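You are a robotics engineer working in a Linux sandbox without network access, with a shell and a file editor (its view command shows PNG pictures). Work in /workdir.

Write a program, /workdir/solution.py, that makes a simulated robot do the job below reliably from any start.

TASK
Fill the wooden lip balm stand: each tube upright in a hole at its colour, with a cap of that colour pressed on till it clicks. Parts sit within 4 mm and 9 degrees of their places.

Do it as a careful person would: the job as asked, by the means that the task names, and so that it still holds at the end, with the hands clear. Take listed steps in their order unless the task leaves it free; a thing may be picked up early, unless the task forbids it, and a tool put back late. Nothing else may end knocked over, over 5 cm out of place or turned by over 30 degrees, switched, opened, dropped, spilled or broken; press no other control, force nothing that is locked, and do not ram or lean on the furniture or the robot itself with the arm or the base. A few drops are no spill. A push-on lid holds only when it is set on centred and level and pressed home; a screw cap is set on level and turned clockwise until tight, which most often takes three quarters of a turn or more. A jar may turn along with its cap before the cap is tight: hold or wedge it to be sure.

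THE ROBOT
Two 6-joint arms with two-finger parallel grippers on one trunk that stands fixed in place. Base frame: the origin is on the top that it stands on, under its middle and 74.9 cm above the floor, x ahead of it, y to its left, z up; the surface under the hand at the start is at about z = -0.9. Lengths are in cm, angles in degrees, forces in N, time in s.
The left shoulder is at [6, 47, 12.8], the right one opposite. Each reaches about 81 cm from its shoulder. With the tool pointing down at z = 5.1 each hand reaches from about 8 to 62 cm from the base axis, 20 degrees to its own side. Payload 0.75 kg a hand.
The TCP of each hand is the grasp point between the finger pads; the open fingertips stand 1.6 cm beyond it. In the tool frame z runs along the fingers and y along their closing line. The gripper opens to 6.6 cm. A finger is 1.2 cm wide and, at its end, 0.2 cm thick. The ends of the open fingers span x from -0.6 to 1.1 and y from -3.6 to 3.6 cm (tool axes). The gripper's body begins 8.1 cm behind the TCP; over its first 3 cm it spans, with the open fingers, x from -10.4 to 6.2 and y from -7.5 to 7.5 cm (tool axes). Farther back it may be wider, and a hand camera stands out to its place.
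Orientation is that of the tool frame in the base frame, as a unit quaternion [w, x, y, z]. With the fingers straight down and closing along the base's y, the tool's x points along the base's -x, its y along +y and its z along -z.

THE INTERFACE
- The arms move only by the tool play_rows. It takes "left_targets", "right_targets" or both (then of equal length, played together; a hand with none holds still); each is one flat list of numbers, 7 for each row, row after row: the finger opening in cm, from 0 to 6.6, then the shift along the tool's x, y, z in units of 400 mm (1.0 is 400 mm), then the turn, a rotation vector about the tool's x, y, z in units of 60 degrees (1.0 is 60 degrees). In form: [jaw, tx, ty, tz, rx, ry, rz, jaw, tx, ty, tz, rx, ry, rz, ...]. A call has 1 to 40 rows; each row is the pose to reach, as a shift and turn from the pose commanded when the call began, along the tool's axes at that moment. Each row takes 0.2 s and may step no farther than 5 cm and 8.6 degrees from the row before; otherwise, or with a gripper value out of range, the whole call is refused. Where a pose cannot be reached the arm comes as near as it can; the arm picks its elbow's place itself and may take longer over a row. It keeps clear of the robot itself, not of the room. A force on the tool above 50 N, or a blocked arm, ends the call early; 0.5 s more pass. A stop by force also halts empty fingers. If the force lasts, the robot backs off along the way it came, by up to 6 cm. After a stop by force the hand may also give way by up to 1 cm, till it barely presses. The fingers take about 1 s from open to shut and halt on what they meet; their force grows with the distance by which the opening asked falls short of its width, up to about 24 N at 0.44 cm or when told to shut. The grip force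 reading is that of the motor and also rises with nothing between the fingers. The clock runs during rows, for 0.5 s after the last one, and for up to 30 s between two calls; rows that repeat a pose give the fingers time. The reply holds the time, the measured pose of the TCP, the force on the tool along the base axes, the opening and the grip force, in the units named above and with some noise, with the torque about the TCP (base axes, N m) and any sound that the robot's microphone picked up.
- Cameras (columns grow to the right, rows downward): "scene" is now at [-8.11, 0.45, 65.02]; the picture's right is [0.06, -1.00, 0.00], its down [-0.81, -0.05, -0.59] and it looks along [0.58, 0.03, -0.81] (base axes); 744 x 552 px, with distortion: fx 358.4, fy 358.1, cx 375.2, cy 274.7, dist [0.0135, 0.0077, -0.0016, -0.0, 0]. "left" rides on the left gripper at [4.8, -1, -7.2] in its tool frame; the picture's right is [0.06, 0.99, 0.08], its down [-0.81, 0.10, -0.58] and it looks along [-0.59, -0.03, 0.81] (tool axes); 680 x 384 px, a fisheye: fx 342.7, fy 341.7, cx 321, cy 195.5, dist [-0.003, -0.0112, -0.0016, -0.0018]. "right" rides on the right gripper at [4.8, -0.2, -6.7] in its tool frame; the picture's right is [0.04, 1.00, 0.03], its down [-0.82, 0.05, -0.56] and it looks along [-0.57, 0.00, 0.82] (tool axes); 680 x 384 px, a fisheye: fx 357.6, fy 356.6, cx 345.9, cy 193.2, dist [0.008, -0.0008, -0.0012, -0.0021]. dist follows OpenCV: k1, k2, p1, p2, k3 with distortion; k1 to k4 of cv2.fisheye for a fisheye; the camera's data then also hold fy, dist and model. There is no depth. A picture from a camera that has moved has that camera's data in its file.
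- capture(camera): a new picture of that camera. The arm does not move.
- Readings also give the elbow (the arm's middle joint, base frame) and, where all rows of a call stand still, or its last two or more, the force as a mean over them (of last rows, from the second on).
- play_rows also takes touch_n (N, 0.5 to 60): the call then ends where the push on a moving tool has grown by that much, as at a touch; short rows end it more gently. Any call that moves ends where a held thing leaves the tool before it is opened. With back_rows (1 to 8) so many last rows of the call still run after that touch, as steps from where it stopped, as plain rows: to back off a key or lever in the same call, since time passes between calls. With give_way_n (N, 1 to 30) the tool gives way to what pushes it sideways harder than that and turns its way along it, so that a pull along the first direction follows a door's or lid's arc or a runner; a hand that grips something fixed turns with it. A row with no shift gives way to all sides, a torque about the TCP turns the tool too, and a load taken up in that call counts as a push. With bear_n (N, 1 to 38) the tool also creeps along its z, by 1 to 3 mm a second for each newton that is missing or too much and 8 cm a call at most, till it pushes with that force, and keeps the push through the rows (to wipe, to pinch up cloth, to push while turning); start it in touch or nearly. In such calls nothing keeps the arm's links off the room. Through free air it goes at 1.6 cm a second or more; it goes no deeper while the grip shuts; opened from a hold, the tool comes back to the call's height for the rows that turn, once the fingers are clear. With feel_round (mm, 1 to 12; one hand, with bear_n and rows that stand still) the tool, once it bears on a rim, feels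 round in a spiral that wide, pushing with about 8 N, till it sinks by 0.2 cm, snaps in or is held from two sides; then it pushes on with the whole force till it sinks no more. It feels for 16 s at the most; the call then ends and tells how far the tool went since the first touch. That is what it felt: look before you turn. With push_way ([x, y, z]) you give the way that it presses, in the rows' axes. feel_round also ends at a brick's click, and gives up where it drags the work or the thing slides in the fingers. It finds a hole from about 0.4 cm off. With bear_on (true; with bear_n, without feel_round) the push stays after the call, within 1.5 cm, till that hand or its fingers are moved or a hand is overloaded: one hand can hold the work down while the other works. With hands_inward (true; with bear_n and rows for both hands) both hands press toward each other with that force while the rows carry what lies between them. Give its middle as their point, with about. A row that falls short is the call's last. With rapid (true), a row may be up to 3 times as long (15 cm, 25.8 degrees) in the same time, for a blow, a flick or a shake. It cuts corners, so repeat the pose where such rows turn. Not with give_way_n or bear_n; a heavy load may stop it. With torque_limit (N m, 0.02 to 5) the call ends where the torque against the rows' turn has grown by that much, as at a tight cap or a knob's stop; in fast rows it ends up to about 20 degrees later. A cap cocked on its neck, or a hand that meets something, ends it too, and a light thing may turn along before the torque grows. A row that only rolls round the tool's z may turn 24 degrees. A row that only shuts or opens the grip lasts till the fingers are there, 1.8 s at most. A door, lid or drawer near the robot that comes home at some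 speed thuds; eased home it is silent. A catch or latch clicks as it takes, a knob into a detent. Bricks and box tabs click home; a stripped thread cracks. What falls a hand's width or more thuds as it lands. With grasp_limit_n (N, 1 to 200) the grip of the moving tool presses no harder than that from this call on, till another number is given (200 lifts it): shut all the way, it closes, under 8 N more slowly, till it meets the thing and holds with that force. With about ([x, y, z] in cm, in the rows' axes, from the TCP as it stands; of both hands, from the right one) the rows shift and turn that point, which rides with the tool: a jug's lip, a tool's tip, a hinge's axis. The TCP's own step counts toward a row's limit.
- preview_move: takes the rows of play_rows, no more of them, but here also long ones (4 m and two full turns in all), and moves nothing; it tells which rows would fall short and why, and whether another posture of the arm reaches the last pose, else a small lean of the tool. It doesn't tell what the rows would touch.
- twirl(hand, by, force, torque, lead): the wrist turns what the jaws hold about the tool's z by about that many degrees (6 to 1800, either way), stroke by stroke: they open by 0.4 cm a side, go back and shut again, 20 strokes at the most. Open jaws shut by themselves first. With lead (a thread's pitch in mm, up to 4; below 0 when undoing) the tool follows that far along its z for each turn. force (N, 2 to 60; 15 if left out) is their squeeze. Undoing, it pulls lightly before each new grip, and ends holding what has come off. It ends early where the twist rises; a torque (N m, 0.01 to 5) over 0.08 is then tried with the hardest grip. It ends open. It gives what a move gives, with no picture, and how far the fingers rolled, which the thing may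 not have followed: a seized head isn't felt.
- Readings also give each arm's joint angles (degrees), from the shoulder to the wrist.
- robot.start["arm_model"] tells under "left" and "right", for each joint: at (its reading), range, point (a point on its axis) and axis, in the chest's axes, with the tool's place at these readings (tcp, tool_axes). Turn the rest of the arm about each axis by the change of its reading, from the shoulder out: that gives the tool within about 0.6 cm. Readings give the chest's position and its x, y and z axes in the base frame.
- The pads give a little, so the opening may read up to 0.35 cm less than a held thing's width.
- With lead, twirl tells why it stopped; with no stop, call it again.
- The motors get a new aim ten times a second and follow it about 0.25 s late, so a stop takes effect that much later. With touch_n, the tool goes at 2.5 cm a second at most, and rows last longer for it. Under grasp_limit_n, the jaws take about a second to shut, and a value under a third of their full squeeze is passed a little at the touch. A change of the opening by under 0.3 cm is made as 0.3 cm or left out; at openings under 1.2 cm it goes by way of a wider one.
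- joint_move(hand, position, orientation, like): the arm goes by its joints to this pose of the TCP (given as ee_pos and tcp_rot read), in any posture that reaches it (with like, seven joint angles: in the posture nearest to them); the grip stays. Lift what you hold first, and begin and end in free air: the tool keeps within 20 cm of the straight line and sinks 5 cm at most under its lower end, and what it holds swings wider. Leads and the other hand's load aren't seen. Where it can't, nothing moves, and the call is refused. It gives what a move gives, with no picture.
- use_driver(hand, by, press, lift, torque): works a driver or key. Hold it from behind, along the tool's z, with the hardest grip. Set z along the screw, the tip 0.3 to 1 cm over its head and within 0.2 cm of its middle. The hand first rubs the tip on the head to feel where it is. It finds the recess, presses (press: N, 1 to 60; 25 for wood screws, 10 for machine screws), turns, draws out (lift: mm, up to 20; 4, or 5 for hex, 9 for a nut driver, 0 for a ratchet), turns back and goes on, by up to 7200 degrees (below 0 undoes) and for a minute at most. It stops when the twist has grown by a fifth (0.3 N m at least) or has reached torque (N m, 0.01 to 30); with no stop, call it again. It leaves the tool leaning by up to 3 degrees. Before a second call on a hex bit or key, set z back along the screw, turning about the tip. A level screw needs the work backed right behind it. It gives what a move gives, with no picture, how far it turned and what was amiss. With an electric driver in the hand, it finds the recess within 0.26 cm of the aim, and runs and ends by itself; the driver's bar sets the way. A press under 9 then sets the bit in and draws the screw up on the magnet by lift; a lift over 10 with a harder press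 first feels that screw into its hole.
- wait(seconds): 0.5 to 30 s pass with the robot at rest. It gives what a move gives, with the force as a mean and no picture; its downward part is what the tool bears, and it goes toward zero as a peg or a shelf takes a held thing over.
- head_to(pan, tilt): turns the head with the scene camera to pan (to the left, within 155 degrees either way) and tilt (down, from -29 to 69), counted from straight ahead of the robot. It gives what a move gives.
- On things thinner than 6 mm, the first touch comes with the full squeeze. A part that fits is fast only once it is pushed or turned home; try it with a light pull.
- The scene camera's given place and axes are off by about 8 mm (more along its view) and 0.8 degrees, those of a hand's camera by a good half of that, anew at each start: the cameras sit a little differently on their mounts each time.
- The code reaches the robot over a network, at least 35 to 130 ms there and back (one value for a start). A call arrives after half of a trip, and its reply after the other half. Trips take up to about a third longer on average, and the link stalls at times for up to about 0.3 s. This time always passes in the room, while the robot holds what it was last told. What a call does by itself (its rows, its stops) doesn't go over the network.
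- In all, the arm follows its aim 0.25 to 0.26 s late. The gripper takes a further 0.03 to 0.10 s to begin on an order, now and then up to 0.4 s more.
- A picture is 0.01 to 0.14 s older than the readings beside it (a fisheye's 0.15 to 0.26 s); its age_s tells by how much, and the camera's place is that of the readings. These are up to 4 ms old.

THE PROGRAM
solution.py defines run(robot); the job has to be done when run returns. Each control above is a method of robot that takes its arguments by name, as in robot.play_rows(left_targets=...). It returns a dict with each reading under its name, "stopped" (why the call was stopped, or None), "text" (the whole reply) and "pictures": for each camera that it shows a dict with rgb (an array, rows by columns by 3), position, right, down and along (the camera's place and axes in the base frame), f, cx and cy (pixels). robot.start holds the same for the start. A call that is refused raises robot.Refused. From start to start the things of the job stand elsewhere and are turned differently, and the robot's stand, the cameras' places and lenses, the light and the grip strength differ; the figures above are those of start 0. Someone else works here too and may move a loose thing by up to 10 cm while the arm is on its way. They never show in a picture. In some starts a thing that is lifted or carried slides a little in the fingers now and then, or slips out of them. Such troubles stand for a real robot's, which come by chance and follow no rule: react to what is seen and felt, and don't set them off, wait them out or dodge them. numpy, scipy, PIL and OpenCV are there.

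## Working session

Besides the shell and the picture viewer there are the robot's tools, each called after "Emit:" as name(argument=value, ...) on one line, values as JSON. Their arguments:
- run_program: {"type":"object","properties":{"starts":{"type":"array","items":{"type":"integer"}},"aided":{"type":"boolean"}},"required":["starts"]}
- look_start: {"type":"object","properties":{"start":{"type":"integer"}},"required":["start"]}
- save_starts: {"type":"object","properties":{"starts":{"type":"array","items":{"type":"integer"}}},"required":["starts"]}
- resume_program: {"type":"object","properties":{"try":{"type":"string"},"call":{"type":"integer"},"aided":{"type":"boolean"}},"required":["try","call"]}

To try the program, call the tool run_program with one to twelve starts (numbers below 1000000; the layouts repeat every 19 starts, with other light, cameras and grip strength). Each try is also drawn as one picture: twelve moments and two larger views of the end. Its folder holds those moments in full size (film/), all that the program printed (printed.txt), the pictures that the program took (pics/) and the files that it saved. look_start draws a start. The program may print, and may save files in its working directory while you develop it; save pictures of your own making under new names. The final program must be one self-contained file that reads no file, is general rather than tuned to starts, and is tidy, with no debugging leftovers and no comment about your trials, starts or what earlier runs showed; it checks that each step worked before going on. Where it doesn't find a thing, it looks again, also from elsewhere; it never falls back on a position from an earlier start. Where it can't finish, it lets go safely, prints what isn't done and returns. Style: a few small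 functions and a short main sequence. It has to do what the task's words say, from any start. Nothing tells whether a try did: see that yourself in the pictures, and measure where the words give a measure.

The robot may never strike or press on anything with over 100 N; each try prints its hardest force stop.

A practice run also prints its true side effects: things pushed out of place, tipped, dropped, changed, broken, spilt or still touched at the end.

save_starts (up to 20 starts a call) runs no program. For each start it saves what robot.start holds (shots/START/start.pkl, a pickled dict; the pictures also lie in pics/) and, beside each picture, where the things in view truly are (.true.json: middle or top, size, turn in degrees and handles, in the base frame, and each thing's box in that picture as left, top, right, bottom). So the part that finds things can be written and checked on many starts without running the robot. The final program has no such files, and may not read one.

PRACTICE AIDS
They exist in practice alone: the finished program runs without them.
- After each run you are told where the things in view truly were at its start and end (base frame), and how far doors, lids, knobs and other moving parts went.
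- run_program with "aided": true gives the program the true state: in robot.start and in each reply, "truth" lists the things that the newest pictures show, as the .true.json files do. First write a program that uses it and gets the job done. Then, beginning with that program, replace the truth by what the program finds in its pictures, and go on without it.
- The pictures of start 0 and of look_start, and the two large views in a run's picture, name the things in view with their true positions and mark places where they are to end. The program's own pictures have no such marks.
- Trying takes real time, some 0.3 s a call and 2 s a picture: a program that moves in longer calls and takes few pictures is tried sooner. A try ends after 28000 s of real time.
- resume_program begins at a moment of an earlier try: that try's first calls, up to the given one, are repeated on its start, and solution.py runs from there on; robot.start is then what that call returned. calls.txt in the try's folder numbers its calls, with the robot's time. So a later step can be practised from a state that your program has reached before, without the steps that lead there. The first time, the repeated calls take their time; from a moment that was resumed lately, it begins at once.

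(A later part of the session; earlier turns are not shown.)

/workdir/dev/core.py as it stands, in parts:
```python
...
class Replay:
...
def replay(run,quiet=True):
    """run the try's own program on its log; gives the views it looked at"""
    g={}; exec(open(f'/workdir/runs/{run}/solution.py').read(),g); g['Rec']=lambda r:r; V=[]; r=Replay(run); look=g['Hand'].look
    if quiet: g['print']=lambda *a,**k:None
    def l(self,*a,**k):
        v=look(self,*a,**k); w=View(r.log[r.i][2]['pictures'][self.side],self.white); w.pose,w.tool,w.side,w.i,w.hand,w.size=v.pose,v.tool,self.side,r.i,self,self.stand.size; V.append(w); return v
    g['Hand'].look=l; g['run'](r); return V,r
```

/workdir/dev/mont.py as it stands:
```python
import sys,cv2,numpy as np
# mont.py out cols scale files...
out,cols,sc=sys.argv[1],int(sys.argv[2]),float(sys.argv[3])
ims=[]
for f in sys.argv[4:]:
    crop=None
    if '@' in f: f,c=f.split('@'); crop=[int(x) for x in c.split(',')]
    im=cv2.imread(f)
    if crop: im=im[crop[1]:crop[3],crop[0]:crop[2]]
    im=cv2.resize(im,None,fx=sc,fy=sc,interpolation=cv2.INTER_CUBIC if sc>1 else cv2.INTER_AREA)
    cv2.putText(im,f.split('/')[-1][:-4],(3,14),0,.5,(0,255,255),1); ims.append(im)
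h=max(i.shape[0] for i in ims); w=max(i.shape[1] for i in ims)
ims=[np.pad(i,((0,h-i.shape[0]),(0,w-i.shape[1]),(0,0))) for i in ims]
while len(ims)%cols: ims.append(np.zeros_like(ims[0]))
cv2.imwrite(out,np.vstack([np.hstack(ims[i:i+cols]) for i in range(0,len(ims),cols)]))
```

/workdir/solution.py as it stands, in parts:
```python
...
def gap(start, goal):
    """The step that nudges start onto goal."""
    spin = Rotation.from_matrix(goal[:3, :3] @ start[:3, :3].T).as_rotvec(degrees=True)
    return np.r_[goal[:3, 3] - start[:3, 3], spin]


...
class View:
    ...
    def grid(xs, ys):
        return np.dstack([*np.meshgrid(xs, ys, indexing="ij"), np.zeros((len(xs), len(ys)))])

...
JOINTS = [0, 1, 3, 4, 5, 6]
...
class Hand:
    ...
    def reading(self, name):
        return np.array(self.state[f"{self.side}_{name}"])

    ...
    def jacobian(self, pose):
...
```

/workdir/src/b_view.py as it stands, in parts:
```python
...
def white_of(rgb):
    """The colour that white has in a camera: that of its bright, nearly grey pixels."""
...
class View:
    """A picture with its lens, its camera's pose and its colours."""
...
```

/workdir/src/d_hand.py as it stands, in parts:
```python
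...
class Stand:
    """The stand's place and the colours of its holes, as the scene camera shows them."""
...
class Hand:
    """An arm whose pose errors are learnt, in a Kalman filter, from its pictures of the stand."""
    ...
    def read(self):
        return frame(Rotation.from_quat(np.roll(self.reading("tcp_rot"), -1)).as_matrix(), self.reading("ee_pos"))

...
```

View /workdir/start0/pics/000_scene.png

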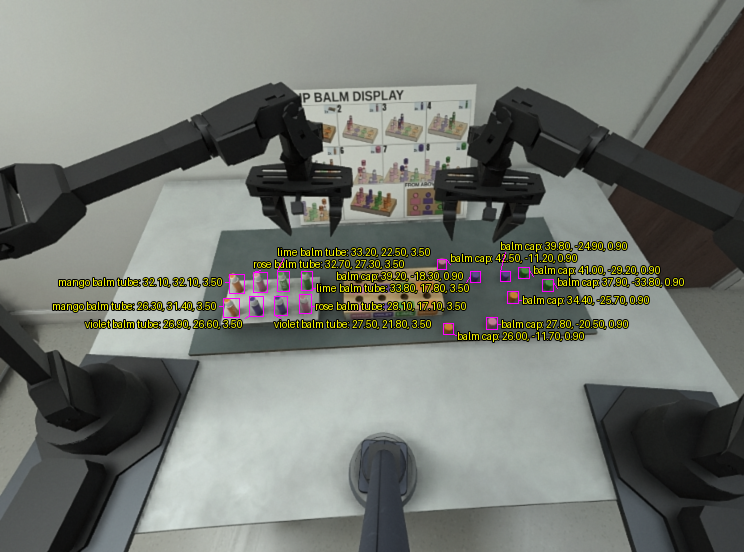

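```bash
cd /workdir && cat runs/006_start0/printed.txt | cut -c1-220 | head -80; ls runs/006_start0 runs/006_start0/pics; cat shots/0/pics/*scene*.true.json | head -c 1500; ls shots/0 shots/0/pics
```

```text
fingers 81
294 1.001390976043377 334 1.0081713884702668 350 1.0092454510768922 360 1.0095721443481258 [-0.43  0.44 -0.01  0.06 -0.18  0.28 -1.07  0.17 -0.18  2.21 -0.37  0.81 -0.4  -0.29 -0.01  1.01]
over tip [28.21 16.81  7.58] aim-read [ 0.04  0.33 -0.53  0.88  0.45  0.17] F [-0.4 -0.6  1.2] jaw 3.2 0.0 
down tip [28.35 16.9   3.93] aim-read [-0.03  0.29 -0.49  0.83  0.35  0.09] F [-0.3 -1.1  0.7] jaw 3.2 0.1 
grip tip [28.32 16.91  3.87] aim-read [-0.    0.28 -0.44  0.65  0.33  0.17] F [0.6 0.1 0.1] jaw 1.42 23.7 
up tip [27.8  17.25 10.76] aim-read [ 0.35 -0.13  0.66 -0.48 -0.5   0.68] F [-0.8  0.1 -2.1] jaw 1.42 24.2 
hover tip [30.57  6.4   7.33] aim-read [ 0.11  0.29 -0.53  0.24  0.69  0.2 ] F [-0.6 -0.3  0.2] jaw 1.42 23.9 
[-0.04 -0.04  0.03 -0.09  0.17 -0.2 ]
ins tip [30.55  6.48  6.65] aim-read [ 0.13  0.22 -0.45  0.1   0.49  0.15] F [-0.6 -0.2  0.9] jaw 1.42 24.6 
ins tip [30.63  6.4   6.1 ] aim-read [ 0.07  0.3  -0.5   0.18  0.57  0.05] F [ 0.2 -0.5  0.8] jaw 1.42 24.0 
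ins tip [30.63  6.42  5.52] aim-read [ 0.08  0.29 -0.53  0.18  0.57  0.05] F [-0.4 -0.2  0.6] jaw 1.42 24.0 
ins tip [30.61  6.41  4.99] aim-read [ 0.1   0.3  -0.59  0.28  0.48 -0.1 ] F [-1.1  0.   1.3] jaw 1.42 23.7 
ins tip [30.62  6.42  4.63] aim-read [ 0.1   0.29 -0.83  0.34  0.59  0.05] F [-1.5  2.3  5.4] jaw 1.42 23.8 
open tip [30.64  6.43  4.35] aim-read [ 0.08  0.29 -0.57  0.1   0.49  0.15] F [-0.5 -0.4  0.3] jaw 3.22 0.0 
over tip [27.62 21.47  7.57] aim-read [ 0.07  0.29 -0.42  0.76  0.33  0.54] F [ 0.2 -0.7  0. ] jaw 3.22 0.0 
down tip [27.82 21.44  4.02] aim-read [-0.03  0.4  -0.5   0.76  0.33  0.54] F [0.5 0.  0.8] jaw 3.22 0.0 
grip tip [27.84 21.58  3.91] aim-read [-0.05  0.27 -0.41  0.42  0.38  0.26] F [-0.2 -0.1  1.4] jaw 1.42 24.3 
up tip [27.17 21.83 10.99] aim-read [ 0.38 -0.13  0.53 -0.46 -0.53  0.52] F [ 0.1 -1.  -1. ] jaw 1.42 23.8 
hover tip [31.17  1.65  7.39] aim-read [ 0.09  0.31 -0.55  0.26  0.45  0.36] F [-0.2 -0.3  1.7] jaw 1.42 24.4 
[-0.04  0.04  0.02 -0.2   0.01  0.03]
ins tip [31.18  1.77  6.81] aim-read [ 0.08  0.2  -0.57  0.12  0.27  0.39] F [-0.1 -0.3  1. ] jaw 1.42 24.2 
ins tip [31.24  1.69  6.17] aim-read [ 0.04  0.28 -0.53  0.26  0.45  0.36] F [-0.7  0.   1.3] jaw 1.42 24.5 
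ins tip [31.25  1.65  5.57] aim-read [ 0.04  0.32 -0.53  0.28  0.29  0.4 ] F [-0.1  0.1  1.3] jaw 1.42 24.0 
ins tip [31.26  1.68  4.98] aim-read [ 0.04  0.3  -0.54  0.26  0.45  0.36] F [-0.8 -0.8  1. ] jaw 1.42 24.0 
ins tip [31.3   1.62  4.68] aim-read [ 0.01  0.36 -0.84  0.28  0.29  0.4 ] F [-1.9  2.   7.3] jaw 1.42 23.8 
open tip [31.33  1.75  4.38] aim-read [-0.01  0.23 -0.54  0.08  0.58  0.31] F [-0.6  0.   0.6] jaw 3.22 0.0 
fingers 84
290 1.0014456157942562 286 1.001817983315777 323 1.0044498290177815 310 1.0073900074511821 [-0.01 -0.11 -0.01  0.01 -0.14 -0.1  -0.48  0.05 -0.03  1.52 -0.04  0.08 -0.   -0.09  0.    1.01]
over tip [ 27.93 -20.14   2.85] aim-read [-0.   -0.42 -0.53 -1.04  0.56 -0.61] F [0.9 0.6 0.2] jaw 3.4 0.0 
down tip [ 27.93 -20.26   0.78] aim-read [ 0.03 -0.34 -0.47 -0.82  0.44 -0.62] F [-0.1 -0.9 -0.9] jaw 3.4 0.1 
grip tip [ 27.97 -20.28   0.79] aim-read [-0.   -0.34 -0.45 -0.84  0.36 -0.31] F [0.3 0.2 2. ] jaw 1.61 24.0 
up tip [ 27.41 -20.69   9.71] aim-read [ 0.37  0.17  0.64  0.37 -0.55 -0.14] F [ 0.1  0.  -1. ] jaw 1.61 23.7 
[30.44  6.58  3.22] {'name': 'rose balm tube', 'centre': [30.5, 6.4, 4.3], 'size': [1.5, 1.5, 6.3], 'yaw': 14.0, 'tilt': 0, 'foot_top_z': [1.1, 7.5]}
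hover tip [30.57  6.89  8.86] aim-read [ 0.12 -0.18 -0.25 -0.16  0.38 -0.4 ] F [-0.3  1.7  1.4] jaw 1.59 23.7 
[-0.02 -0.03  0.02  0.01  0.01 -0.13]
press tip [30.57  6.86  8.55] aim-read [ 0.13 -0.14 -0.54 -0.4   0.48 -0.3 ] F [0.5 1.2 0.8] jaw 1.59 24.2 
press tip [30.64  6.99  8.25] aim-read [ 0.07 -0.27 -0.83 -0.77  0.8  -0.33] F [-1.4  0.7  2.2] jaw 1.59 23.3 
press tip [30.73  7.24  8.29] aim-read [ 0.   -0.5  -1.46 -1.63  0.9  -0.16] F [-0.8 -0.4  6.5] jaw 1.59 23.9 
press tip [30.8   7.39  8.22] aim-read [-0.06 -0.64 -1.99 -2.26  1.17 -0.13] F [-0.5 -0.4 10.3] jaw 1.59 23.9 
press tip [30.86  7.54  8.2 ] aim-read [-0.11 -0.77 -2.56 -2.86  1.33 -0.03] F [-1.1 -0.7 11.8] jaw 1.59 23.9 
press tip [30.96  7.77  8.11] aim-read [-0.19 -0.99 -3.06 -3.64  1.62 -0.  ] F [-0.8  0.2 14. ] jaw 1.59 24.2 
press tip [31.03  7.92  8.01] aim-read [-0.25 -1.13 -3.55 -4.21  1.8   0.01] F [-1.6  0.3 16.7] jaw 1.59 24.1 
press tip [31.11  8.07  7.91] aim-read [-0.31 -1.27 -4.04 -4.72  2.02  0.15] F [-1.3  0.1 17.6] jaw 1.59 23.8 
open tip [30.97  7.72  7.83] aim-read [ 0.02  0.25  0.01  0.2   0.15 -0.09] F [-1.7 -2.8 -0.5] jaw 3.19 0.1 
over tip [ 39.3  -18.03   2.83] aim-read [-0.   -0.41 -0.6  -0.72  0.36 -0.61] F [ 1.4 -0.1  0.7] jaw 3.49 0.0 
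down tip [ 39.35 -18.07   0.78] aim-read [-0.02 -0.39 -0.56 -0.81  0.41 -0.35] F [0.9 1.1 1. ] jaw 3.49 0.0 
grip tip [ 39.38 -18.11   0.75] aim-read [-0.05 -0.35 -0.53 -0.81  0.38 -0.19] F [-0.3 -0.4  3.9] jaw 1.59 23.7 
up tip [ 38.73 -18.46   9.31] aim-read [ 0.46  0.07  0.92  0.46 -1.09 -0.6 ] F [-0.8  0.5 -1.8] jaw 1.59 24.0 
[31.01  2.02  3.22] {'name': 'violet balm tube', 'centre': [31.0, 1.8, 4.3], 'size': [1.5, 1.5, 6.3], 'yaw': 27.0, 'tilt': 0, 'foot_top_z': [1.1, 7.5]}
hover tip [31.    2.13  8.76] aim-read [ 0.25 -0.06 -0.12 -0.05  0.31 -0.25] F [-0.2  0.1  0.7] jaw 1.59 23.8 
[ 0.09  0.12  0.1   0.16 -0.15 -0.17]
press tip [31.1   2.17  8.62] aim-read [ 0.16 -0.09 -0.58 -0.36  0.39 -0.42] F [-0.6  0.3 -0.1] jaw 1.59 24.0 
press tip [31.17  2.31  8.26] aim-read [ 0.1  -0.22 -0.82 -0.84  0.6  -0.22] F [ 0.2 -0.2  2.7] jaw 1.59 24.2 
press tip [31.29  2.55  8.32] aim-read [-0.   -0.44 -1.47 -1.65  0.91 -0.27] F [-0.4 -0.2  8.6] jaw 1.59 24.4 
press tip [31.37  2.7   8.27] aim-read [-0.06 -0.58 -2.01 -2.19  1.25 -0.21] F [-1.8 -1.6 10. ] jaw 1.59 23.9 
press tip [31.44  2.91  8.21] aim-read [-0.12 -0.78 -2.55 -2.96  1.52 -0.13] F [-0.9 -0.9 13.3] jaw 1.59 23.8 
press tip [31.56  3.11  8.16] aim-read [-0.22 -0.96 -3.09 -3.62  1.77 -0.  ] F [-1.7 -0.8 16. ] jaw 1.59 24.0 
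press tip [31.68  3.34  8.06] aim-read [-0.33 -1.18 -3.58 -4.24  2.07 -0.13] F [-2.5 -0.2 18.1] jaw 1.59 24.5 
press tip [31.76  3.48  7.87] aim-read [-0.39 -1.31 -3.99 -4.79  2.4  -0.08] F [-0.8  0.1 20.6] jaw 1.62 24.5 
open tip [31.69  3.07  7.79] aim-read [-0.05  0.31  0.05  0.33  0.25  0.1 ] F [-0.7 -1.5  0.5] jaw 3.2 0.0 
[{'name': 'rose balm tube', 'centre': [30.4, 6.4, 4.3], 'size': [1.5, 1.5, 6.3], 'yaw': 13.0, 'tilt': 0, 'foot_top_z': [1.1, 7.5]}, {'name': 'rose balm tube', 'centre': [32.7, 27.3, 3.5], 'size': [1.5, 1.5, 6.3], 'yaw': 
runs/006_start0:
calls.txt
film
film.png
log.pkl
pics
printed.txt
solution.py

runs/006_start0/pics:
000_left.json
000_left.png
000_right.json
000_right.png
000_scene.json
000_scene.png
003_left.json
003_left.png
004_left.json
004_left.png
007_left.json
007_left.png
009_left.json
009_left.png
011_left.json
011_left.png
016_left.json
016_left.png
020_left.json
020_left.png
022_left.json
022_left.png
025_left.json
025_left.png
032_left.json
032_left.png
037_left.json
037_left.png
038_scene.json
038_scene.png
045_left.json
045_left.png
048_left.json
048_left.png
053_left.json
053_left.png
057_left.json
057_left.png
059_left.json
059_left.png
062_left.json
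062_left.png
067_left.json
067_left.png
069_left.json
069_left.png
070_scene.json
070_scene.png
077_left.json
077_left.png
081_left.json
081_left.png
085_right.json
085_right.png
086_right.json
086_right.png
088_right.json
088_right.png
090_right.json
090_right.png
093_right.json
093_right.png
099_right.json
099_right.png
101_right.json
101_right.png
104_right.json
104_right.png
106_right.json
106_right.png
107_scene.json
107_scene.png
114_right.json
114_right.png
120_right.json
120_right.png
130_right.json
130_right.png
135_right.json
135_right.png
140_right.json
140_right.png
142_right.json
142_right.png
144_right.json
144_right.png
147_right.json
147_right.png
148_scene.json
148_scene.png
155_right.json
155_right.png
160_right.json
160_right.png
170_right.json
170_right.png
175_right.json
175_right.png
176_scene.json
176_scene.png
{"time_s": 0.0, "things": [{"name": "rose balm tube", "centre": [28.1, 17.1, 3.5], "size": [1.5, 1.5, 6.3], "yaw": 14.0, "tilt": 0, "foot_top_z": [0.4, 6.7], "box": [299, 294, 311, 313]}, {"name": "rose balm tube", "centre": [32.7, 27.3, 3.5], "size": [1.5, 1.5, 6.3], "yaw": 150.0, "tilt": 0, "foot_top_z": [0.4, 6.7], "box": [253, 272, 267, 292]}, {"name": "violet balm tube", "centre": [27.5, 21.8, 3.5], "size": [1.5, 1.5, 6.3], "yaw": 28.0, "tilt": 0, "foot_top_z": [0.4, 6.7], "box": [274, 296, 287, 315]}, {"name": "violet balm tube", "centre": [26.9, 26.6, 3.5], "size": [1.5, 1.5, 6.3], "yaw": 140.0, "tilt": 0, "foot_top_z": [0.4, 6.7], "box": [249, 296, 263, 316]}, {"name": "lime balm tube", "centre": [33.8, 17.8, 3.5], "size": [1.5, 1.5, 6.3], "yaw": 111.0, "tilt": 0, "foot_top_z": [0.4, 6.7], "box": [301, 271, 312, 290]}, {"name": "lime balm tube", "centre": [33.2, 22.5, 3.5], "size": [1.5, 1.5, 6.3], "yaw": -63.0, "tilt": 0, "foot_top_z":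 [0.4, 6.7], "box": [277, 271, 289, 291]}, {"name": "mango balm tube", "centre": [26.3, 31.4, 3.5], "size": [1.5, 1.5, 6.3], "yaw": -19.0, "tilt": 0, "foot_top_z": [0.4, 6.7], "box": [223, 298, 239, 317]}, {"name": "mango balm tube", "centre": [32.1, 32.1, 3.5], "size": [1.5, 1.5, 6.3], "yaw": 175.0, "tilt": 0, "foot_top_z": [0.4, 6.7], "box": [229, 274, 244, 293]}, {"name": "balm cap", "centre": [42.5, -11.2, 0.9], "size": [1.7, 1.7, 1.8], "yaw": 94.0, "tilt": 0, "foot_top_z": [0.0, 1.8], "box": [437, 259, 446, 269]}, {"name": "balm cashots/0:
pics
start.pkl

shots/0/pics:
000_left.json
000_left.png
000_left.true.json
000_right.json
000_right.png
000_right.true.json
000_scene.json
000_scene.png
000_scene.true.json
```

```bash
cd /workdir && P=runs/006_start0/pics; python3 dev/mont.py v/a.png 2 1.2 $P/016_left.png $P/037_left.png $P/099_right.png $P/104_right.png $P/120_right.png $P/130_right.png
```

```text
(no output)
```

View /workdir/v/a.png

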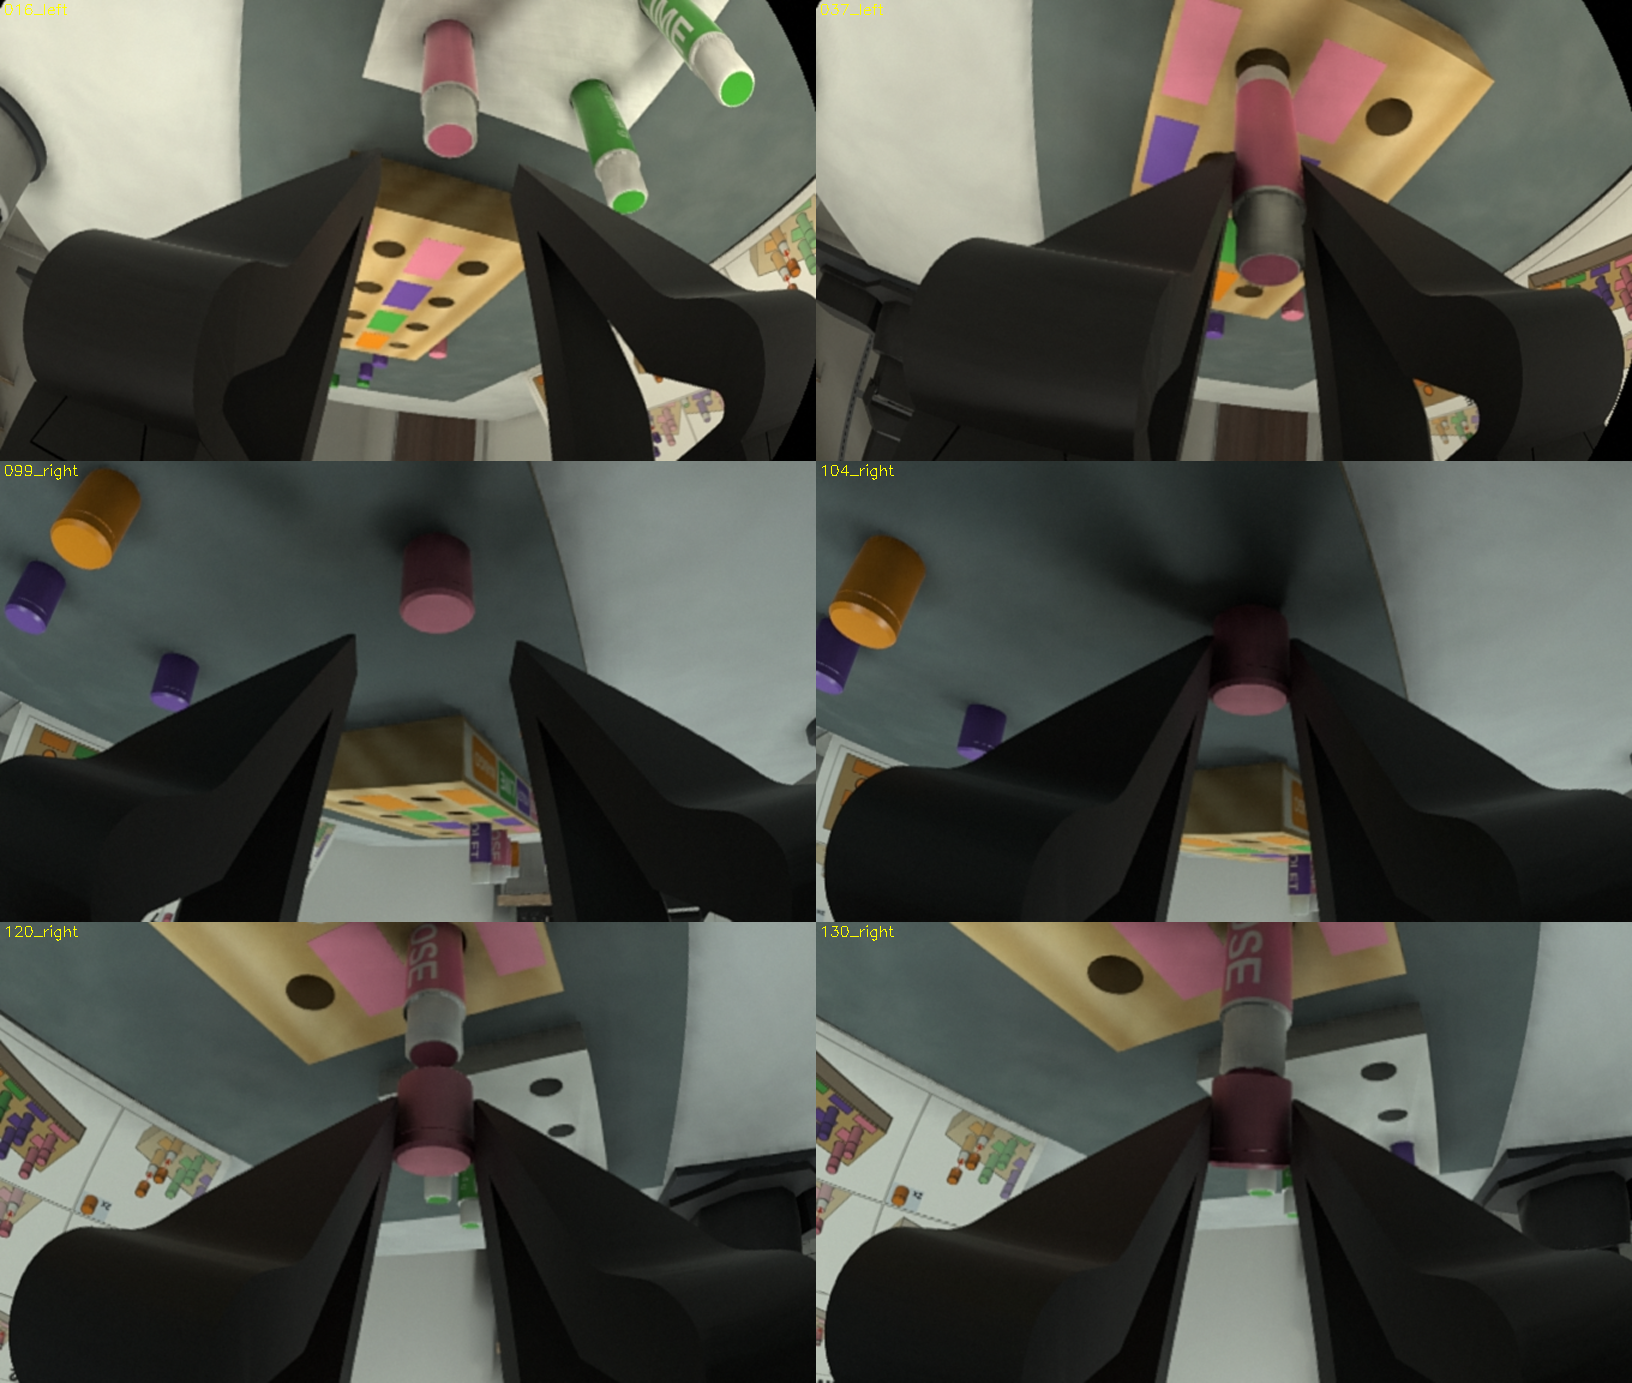

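```bash
cd /workdir && cat > dev/q1.py <<'E'
exec(open('/workdir/dev/core.py').read())
r=Replay('006_start0'); p=r.start['pictures']['scene']; st=Stand(View(p,white_of(p['rgb'])))
h=Hand(r,'right',st)
print({k:v for k,v in r.start['pictures']['right'].items() if k!='rgb'})
print(r.start['arm_model']['right'])
print(r.log[121][2]['text'])
for i in range(115,131):
    n,kw,s=r.log[i]
    if n=='play_rows': print(i,s['right_joint angles'],s['right_ee_pos'],s['right_tcp_rot'])
A=np.array([s[k+'_joint angles'] for n,kw,s in r.log if n=='play_rows' for k in ('left','right')])
print(A.min(0),A.max(0))
E
python3 dev/q1.py; cat runs/006_start0/calls.txt | tail -3 | cut -c1-200
```

```text
{'position': array([ 28.01, -12.79,  28.74]), 'right': array([-0.05,  1.  , -0.04]), 'down': array([0.83, 0.06, 0.55]), 'along': array([ 0.55, -0.01, -0.83]), 'f': 357.6, 'cx': 345.9, 'cy': 193.2, 'fy': 356.6, 'dist': array([ 0.01, -0.  , -0.  , -0.  ]), 'model': 'fisheye', 'age_s': 0.204}
{'at': [51.9, 15.9, 0.0, 70.46, 0.16, 94.87, 51.3], 'range': [[-175.0, 175.0], [-104.0, 70.0], [0.0, 0.0], [2.0, 178.0], [-175.0, 175.0], [-105.0, 126.0], [-175.0, 175.0]], 'point': [[6.0, -47.0, -4.8], [6.0, -47.0, 0.0], [6.0, -47.0, 0.0], [14.61, -36.02, 27.22], [26.92, -20.32, 28.49], [33.08, -12.46, 29.13], [32.92, -12.62, 18.66]], 'axis': [[0.0, 0.0, 1.0], [-0.7869, 0.6171, 0.0], [0.0, 0.0, 0.0], [-0.7869, 0.6171, 0.0], [0.6158, 0.7853, 0.0635], [-0.787, 0.6169, 0.0029], [-0.0155, -0.0151, -0.9998]], 'slides': [False, False, False, False, False, False, False], 'tcp': [32.78, -12.77, 9.16], 'tool_axes': [[-0.9998, -0.0097, 0.0148], [-0.0099, 0.9998, -0.0149], [-0.0147, -0.0151, -0.9998]]}
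time: 166.1
left_ee_pos: [25.82, 27.95, 21.26]
left_tcp_rot: [0.005, 0.022, 1.0, 0.011]
left_contact_force: [1.2, -2.0, 0.7]
left_mean force: [1.06, -1.49, 0.65]
left_wrist_torque: [0.0, 0.0, -0.02]
left_opening: 3.22
left_finger_force: 0.1
left_joint angles: [44.9, -15.5, 0.0, 109.5, -1.3, 86.5, 42.4]
left_elbow: [4.38, 48.59, 43.31]
right_ee_pos: [39.03, -18.4, 2.26]
right_tcp_rot: [0.175, -0.572, 0.793, 0.117]
right_contact_force: [-0.3, -0.4, 3.9]
right_mean force: [0.23, 0.63, 2.35]
right_wrist_torque: [0.06, 0.02, -0.01]
right_opening: 1.59
right_finger_force: 23.7
right_joint angles: [34.8, 15.9, 0.0, 114.8, 26.4, 31.6, -57.3]
right_elbow: [17.4, -39.1, 40.02]
right joints allow a turn about the tool's z of: [230.0, -110.0]
chest position: [0.0, 0.01, 12.8]
chest axes: [[1.0, 0.0, 0.0], [0.0, 1.0, 0.0], [0.0, 0.0, 1.0]]
head pan, tilt: [3.3, 54.2]
115 [34.7, 10.5, 0.0, 111.5, 21.8, 39.4, -51.3] [39.18, -18.32, 7.17] [0.178, -0.569, 0.794, 0.118]
116 [34.9, 13.2, 0.0, 113.4, 24.3, 35.1, -54.6] [39.07, -18.16, 4.59] [0.178, -0.572, 0.792, 0.118]
117 [34.9, 13.5, 0.0, 113.5, 23.9, 35.2, -54.7] [38.98, -18.34, 4.33] [0.174, -0.575, 0.791, 0.117]
119 [34.8, 15.9, 0.0, 114.7, 26.3, 31.8, -57.2] [39.0, -18.36, 2.29] [0.175, -0.573, 0.792, 0.117]
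121 [34.8, 15.9, 0.0, 114.8, 26.4, 31.6, -57.3] [39.03, -18.4, 2.26] [0.175, -0.572, 0.793, 0.117]
123 [34.7, 6.8, 0.0, 108.1, 18.1, 48.3, -47.3] [38.52, -18.82, 10.81] [0.158, -0.575, 0.794, 0.116]
126 [62.0, 23.3, 0.0, 81.9, 2.5, 51.5, -10.2] [30.86, 1.2, 11.82] [0.174, -0.568, 0.797, 0.106]
127 [62.3, 24.3, 0.0, 83.3, 3.0, 47.9, -10.3] [30.74, 1.77, 10.49] [0.182, -0.568, 0.795, 0.114]
128 [62.2, 24.9, 0.0, 82.6, 3.0, 48.3, -10.7] [30.84, 1.86, 10.26] [0.179, -0.57, 0.794, 0.112]
129 [62.2, 24.9, 0.0, 82.3, 2.8, 48.2, -10.7] [31.01, 2.04, 10.51] [0.183, -0.57, 0.793, 0.113]
130 [62.1, 25.0, 0.0, 82.2, 3.5, 48.7, -11.1] [30.86, 1.99, 10.41] [0.177, -0.571, 0.793, 0.114]
[ 34.7 -16.6   0.   64.2  -9.9  18.4 -69.9] [ 65.9  32.3   0.  140.5  45.3  94.1  64.8]
148 205.4 s play_rows
149 205.5 s capture
150 205.7 s capture
```

```bash
cd /workdir && cat > dev/q1.py <<'E'
exec(open('/workdir/dev/core.py').read())
np.set_printoptions(precision=6)
r=Replay('006_start0')
print({k:v for k,v in r.start['pictures']['right'].items() if k!='rgb'})
print(list(r.log[121][2].keys()))
for i in range(80,115):
    n,kw,s=r.log[i]
    if n=='play_rows': print(i,s['right_joint angles'],s['right_ee_pos'],s.get('right_mean force'))
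    else: print(i,s['pictures'].get('right',{}).get('position'))
E
python3 dev/q1.py
```

```text
{'position': array([ 28.01, -12.79,  28.74]), 'right': array([-0.0487,  0.9979, -0.0436]), 'down': array([0.8314, 0.0647, 0.5519]), 'along': array([ 0.5537, -0.0093, -0.8327]), 'f': 357.6, 'cx': 345.9, 'cy': 193.2, 'fy': 356.6, 'dist': array([ 0.008 , -0.0008, -0.0012, -0.0021]), 'model': 'fisheye', 'age_s': 0.204}
['stopped', 'text', 'time', 'left_ee_pos', 'left_tcp_rot', 'left_contact_force', 'left_mean force', 'left_wrist_torque', 'left_opening', 'left_finger_force', 'left_joint angles', 'left_elbow', 'right_ee_pos', 'right_tcp_rot', 'right_contact_force', 'right_mean force', 'right_wrist_torque', 'right_opening', 'right_finger_force', 'right_joint angles', 'right_elbow', "right joints allow a turn about the tool's z of", 'chest position', 'chest axes', 'head pan, tilt', 'truth', 'pictures']
80 [43.3, -4.2, 0.0, 139.0, 38.4, 22.0, -62.2] [27.57, -20.28, 4.79] None
81 [43.6, -3.6, 0.0, 139.5, 36.2, 21.3, -59.5] [27.43, -20.64, 4.15] None
82 [43.1, -3.7, 0.0, 139.3, 37.3, 22.0, -61.4] [27.52, -20.62, 4.33] None
83 [ 25.24 -27.82   7.78]
84 [43.1, -0.1, 0.0, 140.5, 45.3, 18.5, -69.9] [27.49, -20.7, 2.27] None
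85 [ 25.17 -27.87   5.74]
86 [43.1, -0.1, 0.0, 140.5, 45.3, 18.4, -69.7] [27.52, -20.7, 2.25] [-0.04, 0.07, 0.7]
87 [ 25.22 -27.86   5.73]
88 [43.1, -13.9, 0.0, 132.8, 20.8, 38.1, -42.6] [27.15, -21.21, 11.16] None
89 [ 24.85 -28.28  14.85]
90 None
91 [64.8, 28.1, 0.0, 75.5, 1.9, 48.1, -7.2] [30.3, 5.71, 11.9] None
92 [65.2, 29.2, 0.0, 76.8, 1.9, 45.2, -7.0] [29.99, 6.14, 10.32] None
93 [65.0, 29.4, 0.0, 76.3, 2.3, 44.3, -7.8] [30.36, 6.53, 10.6] None
94 [65.0, 29.4, 0.0, 76.6, 2.6, 44.4, -7.7] [30.17, 6.42, 10.37] None
95 [65.2, 29.6, 0.0, 76.6, 1.7, 44.5, -7.4] [30.23, 6.34, 10.21] None
96 [27.76 -0.78 13.66]
97 [65.0, 29.5, 0.0, 76.5, 2.7, 44.0, -7.8] [30.22, 6.57, 10.35] None
98 [65.1, 29.5, 0.0, 76.7, 2.4, 43.9, -7.5] [30.23, 6.49, 10.24] None
99 [64.9, 29.5, 0.0, 75.9, 2.7, 44.9, -7.9] [30.28, 6.51, 10.62] None
100 [65.0, 29.5, 0.0, 76.4, 2.4, 44.4, -7.8] [30.27, 6.52, 10.41] None
101 [27.81 -0.63 13.83]
102 [65.0, 29.5, 0.0, 77.0, 2.4, 43.5, -7.8] [30.26, 6.48, 10.1] None
103 [65.0, 29.9, 0.0, 77.2, 2.4, 42.6, -7.8] [30.32, 6.61, 9.79] None
104 [65.0, 29.9, 0.0, 77.5, 2.6, 41.4, -7.8] [30.39, 6.84, 9.82] None
105 [65.0, 29.9, 0.0, 77.9, 2.7, 40.3, -7.8] [30.45, 6.98, 9.75] None
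106 [65.0, 29.9, 0.0, 78.1, 2.8, 39.4, -7.8] [30.5, 7.11, 9.72] None
107 [65.0, 30.1, 0.0, 78.3, 3.0, 38.3, -7.8] [30.58, 7.33, 9.62] None
108 [65.0, 30.2, 0.0, 78.7, 3.0, 37.2, -7.9] [30.64, 7.47, 9.51] None
109 [65.0, 30.3, 0.0, 78.9, 3.1, 36.3, -8.0] [30.7, 7.61, 9.4] None
110 [28.12  0.22 12.16]
111 [65.0, 32.3, 0.0, 73.5, 2.3, 44.9, -7.6] [30.69, 7.37, 9.4] None
112 [65.0, 32.3, 0.0, 73.5, 2.3, 44.9, -7.5] [30.68, 7.36, 9.39] [-1.15, -2.77, -0.11]
113 [65.0, 31.3, 0.0, 64.2, 2.1, 57.0, -7.1] [30.69, 7.45, 14.72] None
114 [28.27  0.44 18.43]
```

```bash
cd /workdir && cat dev/e2.py; cat runs/003_start0/printed.txt | cut -c1-200 | head -70; cat dev/e3.py; cat runs/004_start0/printed.txt | cut -c1-160 | head -50
```

```text
def jac(b,h):
    m=b.r.start['arm_model'][h]; q=b.s[h+'_joint angles']; R=np.eye(3); t=np.zeros(3); A=[]
    for j in (0,1,3,4,5,6):
        ax=R@m['axis'][j]; pt=R@m['point'][j]+t; A.append((ax,pt))
        Q=Rot.from_rotvec(ax*(q[j]-m['at'][j]),degrees=True).as_matrix(); R=Q@R; t=Q@(t-pt)+pt
    tcp=R@m['tcp']+t
    return np.array([np.r_[np.cross(ax,tcp-pt)*np.pi/180,ax] for ax,pt in A]).T
def reapproach(b,h,e,prof,amp=1.5):
    J=jac(b,h); dn=np.linalg.solve(J,[0,0,-1,0,0,0]); s=-np.sign(dn); s[[0,3,5]]=1
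    back=J@(s*np.array([1,1,1.3,.7,.7,.7])*amp); p,R=b.pose(h)
    rows=[]
    for f in prof:
        d=e+back*f; rows.append([b.jaw[h],*(R.T@d[:3]/40),*(R.T@d[3:]/60)])
    b.rows(h,rows); return back,dn
def run(robot):
    b=Bot(robot); rng=np.random.default_rng(0); h='left'
    b.go('right',[28,-28,22],down())
    for P0 in ([33,-6,10],[30,6,10],[28,28,10]):
      b.go(h,P0,down(),2)
      for name,prof in dict(fast=[1,1,.5,0,0],mid=[1,1,.6,.3,.1,0,0],slow=[1,1,.6,.4,.3,.2,.15,.1,.05,0,0],dither=[(-1)**k*(1-k/16)*.7 for k in range(17)]+[0]).items():
        E=[]
        for k in range(9):
            P=P0+rng.normal(size=3)*.15
            err=lambda: np.r_[P-b.pose(h)[0],Rot.from_matrix(down()@b.pose(h)[1].T).as_rotvec(degrees=True)]
            back,dn=reapproach(b,h,err(),prof); E.append(err())
        print(P0,name,'first',np.round(E[0],2),'rms',np.sqrt(np.mean(np.square(E[1:]),0)).round(3))
      print(back.round(2),dn.round(2))
go right [ 28 -28  22] err [ 0.05  0.19 -0.04] [0.11 0.   0.11] [1.0, 1.6, 1.2] None 2.2
go left [33 -6 10] err [0.31 2.26 1.49] [ 0.23 -0.23 -0.11] [0.9, 1.9, 0.1] None 4.8
go left [33 -6 10] err [0.31 2.25 1.3 ] [ 0.34 -0.11  0.11] [-0.2, 1.0, 0.5] None 5.6
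[33, -6, 10] fast first [-0.01 -2.05 -1.01 -0.34  0.11 -0.11] rms [0.758 1.448 0.823 0.384 0.516 0.198]
[33, -6, 10] mid first [ 1.07 -1.09 -0.14  0.34 -0.34  0.23] rms [1.489 0.738 0.321 0.391 0.369 0.433]
[33, -6, 10] slow first [ 1.49 -0.61  1.67 -0.8  -0.92  0.57] rms [1.892 0.625 1.037 0.462 1.001 0.588]
[33, -6, 10] dither first [ 1.89 -0.45  0.35  0.34 -0.8   0.57] rms [1.916 0.43  0.986 0.275 0.916 0.547]
[-1.71 -0.78 -0.53  0.12  1.17 -0.71] [-0.   -6.73 15.43 -0.03 -8.71 -0.14]
go left [30  6 10] err [-0.36 -0.27  0.1 ] [-0.34  0.11 -0.23] [1.5, -2.6, -0.2] None 36.6
go left [30  6 10] err [ 0.05 -0.02  0.02] [-0.34  0.11 -0.23] [1.9, -3.4, 0.0] None 37.6
[30, 6, 10] fast first [-0.03  0.06 -0.84  0.69  1.03 -0.23] rms [0.03  0.067 0.203 0.243 0.218 0.207]
[30, 6, 10] mid first [ 0.06  0.04 -0.1   0.    0.    0.11] rms [0.031 0.043 0.095 0.186 0.134 0.198]
[30, 6, 10] slow first [-0.12  0.13 -0.18  0.57  0.    0.11] rms [0.06  0.061 0.098 0.292 0.286 0.115]
[30, 6, 10] dither first [-0.12 -0.39  0.31 -0.69 -0.46 -0.34] rms [0.072 0.069 0.227 0.309 0.07  0.14 ]
[-1.04 -1.37  2.23 -2.58 -0.35 -0.19] [ 0.    0.51  1.15  0.   -1.65 -0.01]
go left [28 28 10] err [-0.12 -0.32  0.05] [-0.34  0.    0.11] [1.7, -1.6, -0.5] None 135.8
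go left [28 28 10] err [ 0.01 -0.02  0.02] [-0.23 -0.23 -0.11] [1.4, -2.1, -0.8] None 136.8
[28, 28, 10] fast first [ 0.01  0.1  -0.36  0.34  0.11 -0.23] rms [0.056 0.073 0.046 0.186 0.233 0.24 ]
[28, 28, 10] mid first [-0.04 -0.03  0.05 -0.23  0.11  0.11] rms [0.062 0.057 0.071 0.275 0.172 0.284]
[28, 28, 10] slow first [ 0.01 -0.02  0.05  0.    0.23  0.11] rms [0.04  0.082 0.096 0.243 0.186 0.128]
[28, 28, 10] dither first [ 0.01 -0.31  0.39 -0.57 -0.34 -0.34] rms [0.049 0.088 0.047 0.229 0.19  0.316]
[-0.07 -1.37  1.67 -2.28 -1.2   0.02] [-0.    0.9   1.16 -0.   -2.06  0.  ]
def tilt(yaw,th): return Rot.from_euler('z',yaw,degrees=True).as_matrix()@Rot.from_euler('y',-th,degrees=True).as_matrix()@DOWN
def run(robot):
    b=Bot(robot); b.log('start',robot.start,True); rng=np.random.default_rng(0)
    try:
        b.go('right',[28,-20,25],tilt(80,55),2)
        b.go('left',[30,8,18],down(),2); b.cap('right')
        b.go('left',[26,8,22],down(-90),2); b.cap('scene'); b.cap('right')
        b.go('right',[25,-30,25],down(),1)
        b.go('left',[36.7,-6.5,10],tilt(-60,30),2,jaw=1.5); b.cap('left'); b.cap('scene')
        b.go('left',[32.1,-7,10],tilt(-83,30),2); b.cap('left')
        b.go('left',[30.5,6.5,10],tilt(-83,20),2); b.cap('left')
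        b.go('left',[27.5,21.8,13],tilt(0,30),2,jaw=3); b.cap('left')
        b.go('left',[27.5,28,20],tilt(0,30),1)
        b.go('right',[27.8,-20.5,6],tilt(50,30),2,jaw=3); b.cap('right')
        b.go('right',[33,0,12],tilt(60,30),2)
        for k in range(40):
            d=rng.normal(size=6)*[.2,.2,.2,.4,.4,.4]
            b.shift('right',d[:3],d[3:],hold=3,tag='id'); b.shift('right',-d[:3],-d[3:],hold=3,tag='id')
    finally: save()
go right [ 28 -20  25] err [-0.01  0.02  0.05] [0.16 0.33 0.21] [1.1, 1.2, 1.0] None 3.6
go right [ 28 -20  25] err [ 0.07 -0.06  0.06] [ 0.06 -0.35  0.13] [1.8, 0.7, 0.1] None 4.6
go left [30  8 18] err [0.17 0.3  0.12] [ 0.11 -0.23  0.  ] [-1.4, 2.9, -0.9] None 6.2
go left [30  8 18] err [0.19 0.01 0.01] [-0.11 -0.23  0.11] [-1.5, 3.2, -0.9] None 7.2
go left [26  8 22] err [-0.03 -0.2  -1.06] [0.97 0.65 0.65] [0.8, 0.4, -0.8] None 10.7
go left [26  8 22] err [-0.06 -0.04 -0.01] [ 0.24 -0.08 -0.16] [0.2, 0.4, -0.6] None 11.7
go right [ 25 -30  25] err [-0.39 -0.14 -0.18] [ 0.11 -0.11  0.34] [-1.5, -1.8, -1.2] None 15.5
go left [36.7 -6.5 10. ] err [-0.76 -0.46  1.32] [-0.8  -0.13 -1.19] [-2.2, 3.8, -0.7] None 18.1
go left [36.7 -6.5 10. ] err [ 0.23 -0.21  0.45] [-0.67 -0.54  0.04] [-0.3, 0.9, 1.7] None 19.1
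go left [32.1 -7.  10. ] err [ 0.59  0.12 -1.44] [1.08 0.69 0.97] [1.5, -2.8, -0.9] None 20.9
go left [32.1 -7.  10. ] err [ 0.11  0.16 -0.04] [ 0.17 -0.01  0.14] [1.9, -3.3, 0.2] None 21.9
go left [30.5  6.5 10. ] err [-0.4  -0.38  0.3 ] [-0.71 -0.24 -0.63] [1.5, -3.0, -0.3] None 24.0
go left [30.5  6.5 10. ] err [-0.05  0.07  0.23] [-0.16  0.11 -0.27] [-0.2, -0.8, 0.1] None 25.0
go left [27.5 21.8 13. ] err [0.26 0.14 0.17] [-0.51 -0.38  0.58] [1.3, -0.8, -0.3] None 28.3
go left [27.5 21.8 13. ] err [0.01 0.16 0.11] [-0.2  -0.13  0.3 ] [0.5, -0.9, -0.9] None 29.3
go left [27.5 28.  20. ] err [-0.36 -0.09 -0.49] [ 0.37  0.45 -0.49] [-0.1, 1.2, -1.5] None 31.1
go right [ 27.8 -20.5   6. ] err [0.6  0.16 0.6 ] [ 0.38 -0.28 -1.11] [0.3, 0.1, 1.1] None 33.7
go right [ 27.8 -20.5   6. ] err [ 0.08 -0.04 -0.04] [ 0.06  0.12 -0.13] [1.0, 0.1, 1.6] None 34.7
go right [33  0 12] err [-0.5  -0.31 -0.8 ] [-1.08  0.43  0.34] [-1.8, -3.0, -0.9] None 37.4
go right [33  0 12] err [-0.27  0.06 -0.22] [-0.25 -0.05  0.36] [-1.0, -2.8, -0.9] None 38.4
```

```bash
cd /workdir && P=runs/006_start0/pics; python3 - <<'E'
import cv2,numpy as np
P='/workdir/runs/006_start0/pics/'
def c(f,x,y,w=110,h=170,g=.6):
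    im=cv2.imread(P+f)[y:y+h,x:x+w]; im=(255*(im/255.)**g).astype(np.uint8)
    return cv2.resize(im,None,fx=3.5,fy=3.5,interpolation=cv2.INTER_CUBIC)
cv2.imwrite('/workdir/v/a.png',np.vstack([np.hstack([c('016_left.png',320,0,g=1),c('016_left.png',460,40,g=1),c('037_left.png',320,90),c('099_right.png',20,0,g=.8)]),np.hstack([c('099_right.png',310,20),c('104_right.png',305,80),c('120_right.png',305,50),c('130_right.png',305,50)])]))
E
```

```text
(no output)
```

View /workdir/v/a.png

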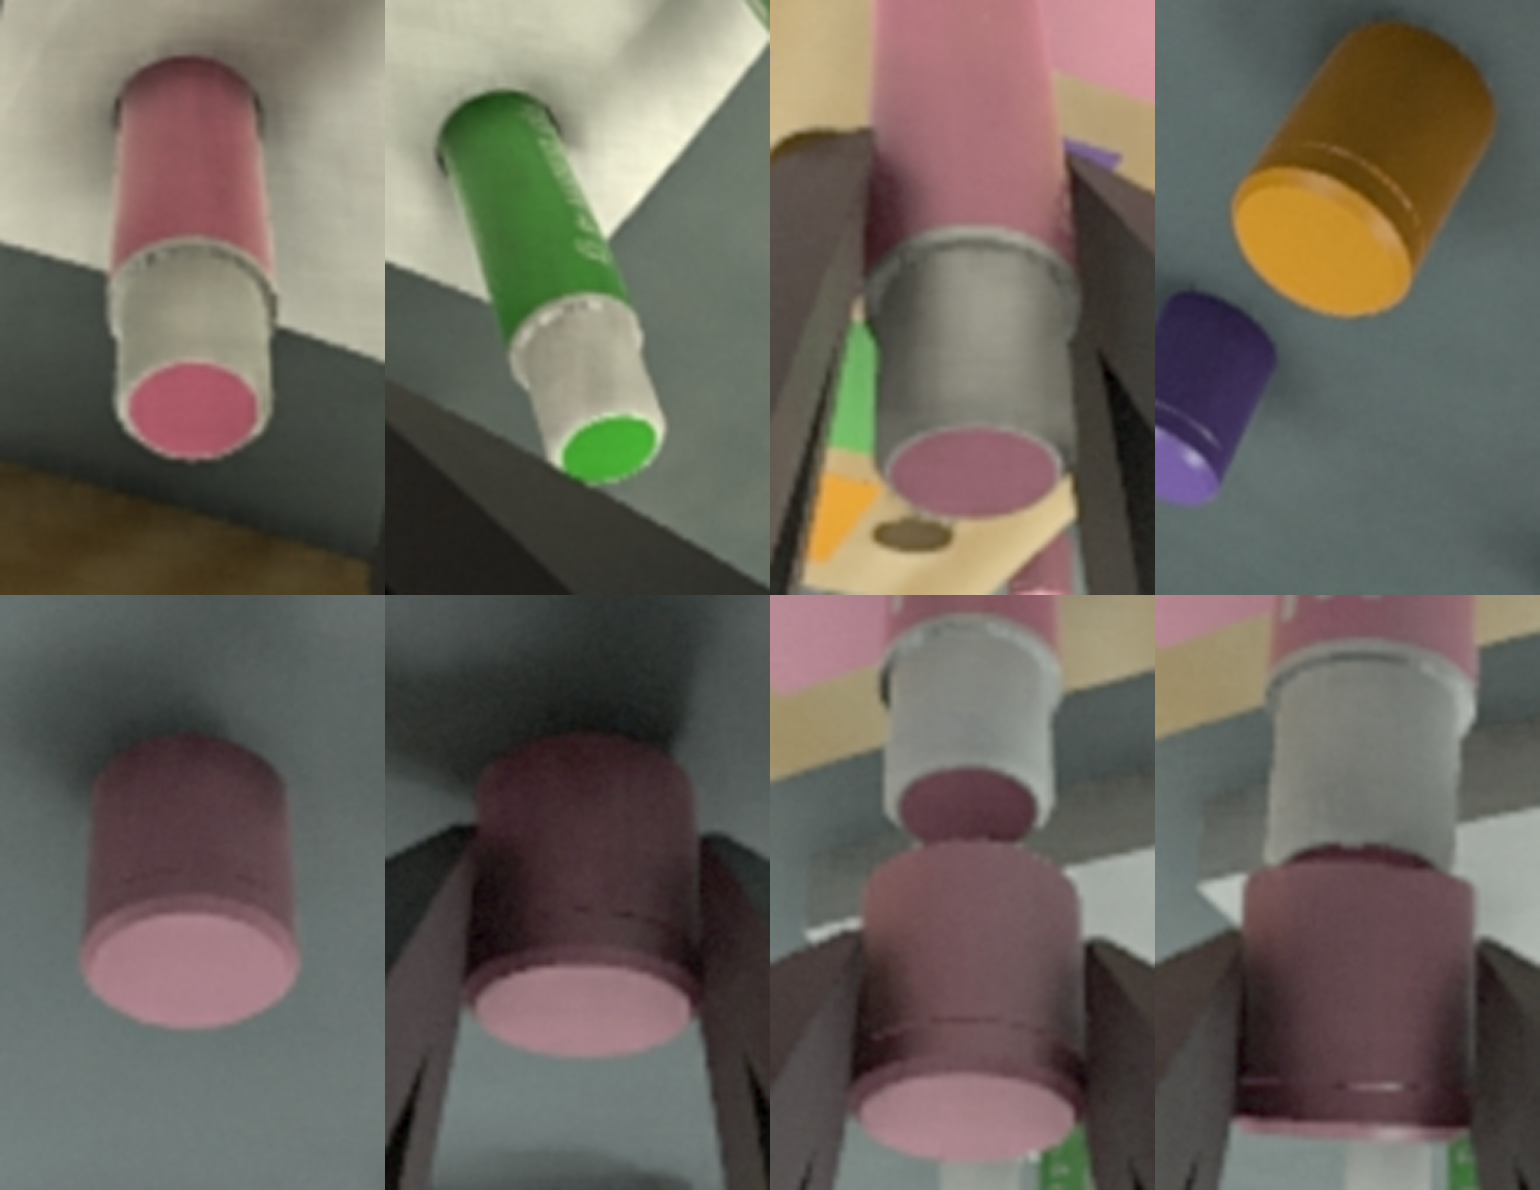

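```bash
cd /workdir && cat > dev/q2.py <<'E'
exec(open('/workdir/dev/core.py').read())
run='006_start0'
g={}; exec(open(f'/workdir/runs/{run}/solution.py').read(),g); g['Rec']=lambda r:r; r=Replay(run); g['print']=lambda *a,**k:None
play=g['Hand'].play; D=[]
def p(self,aims,**k):
    prev=self.aim; o=play(self,aims,**k); J=self.jacobian(self.read())
    seq=[prev]+list(aims); last=np.linalg.solve(J,gap(seq[max(0,len(seq)-6)],seq[-1]))
    D.append((self.side,r.i,np.linalg.solve(J,gap(self.read(),self.aim)),last,self.reading('contact_force')[2],self.reading('joint angles')[JOINTS])); return o
g['Hand'].play=p; g['run'](r)
import matplotlib; matplotlib.use('Agg'); import matplotlib.pyplot as plt
f,ax=plt.subplots(2,6,figsize=(18,7))
for s,side in enumerate(('left','right')):
    d=[x for x in D if x[0]==side and x[4]<3]
    for j in range(6): ax[s,j].scatter(np.clip([x[3][j] for x in d],-3,3),[x[2][j] for x in d],c=[x[5][j] for x in d],s=12); ax[s,j].grid(); ax[s,j].set_ylim(-1.2,1.2)
plt.tight_layout(); plt.savefig('/workdir/v/a.png',dpi=80)
E
python3 dev/q2.py
```

```text
Traceback (most recent call last):
  File "/workdir/dev/q2.py", line 10, in <module>
    import matplotlib; matplotlib.use('Agg'); import matplotlib.pyplot as plt
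    ^^^^^^^^^^^^^^^^^
ModuleNotFoundError: No module named 'matplotlib'
```

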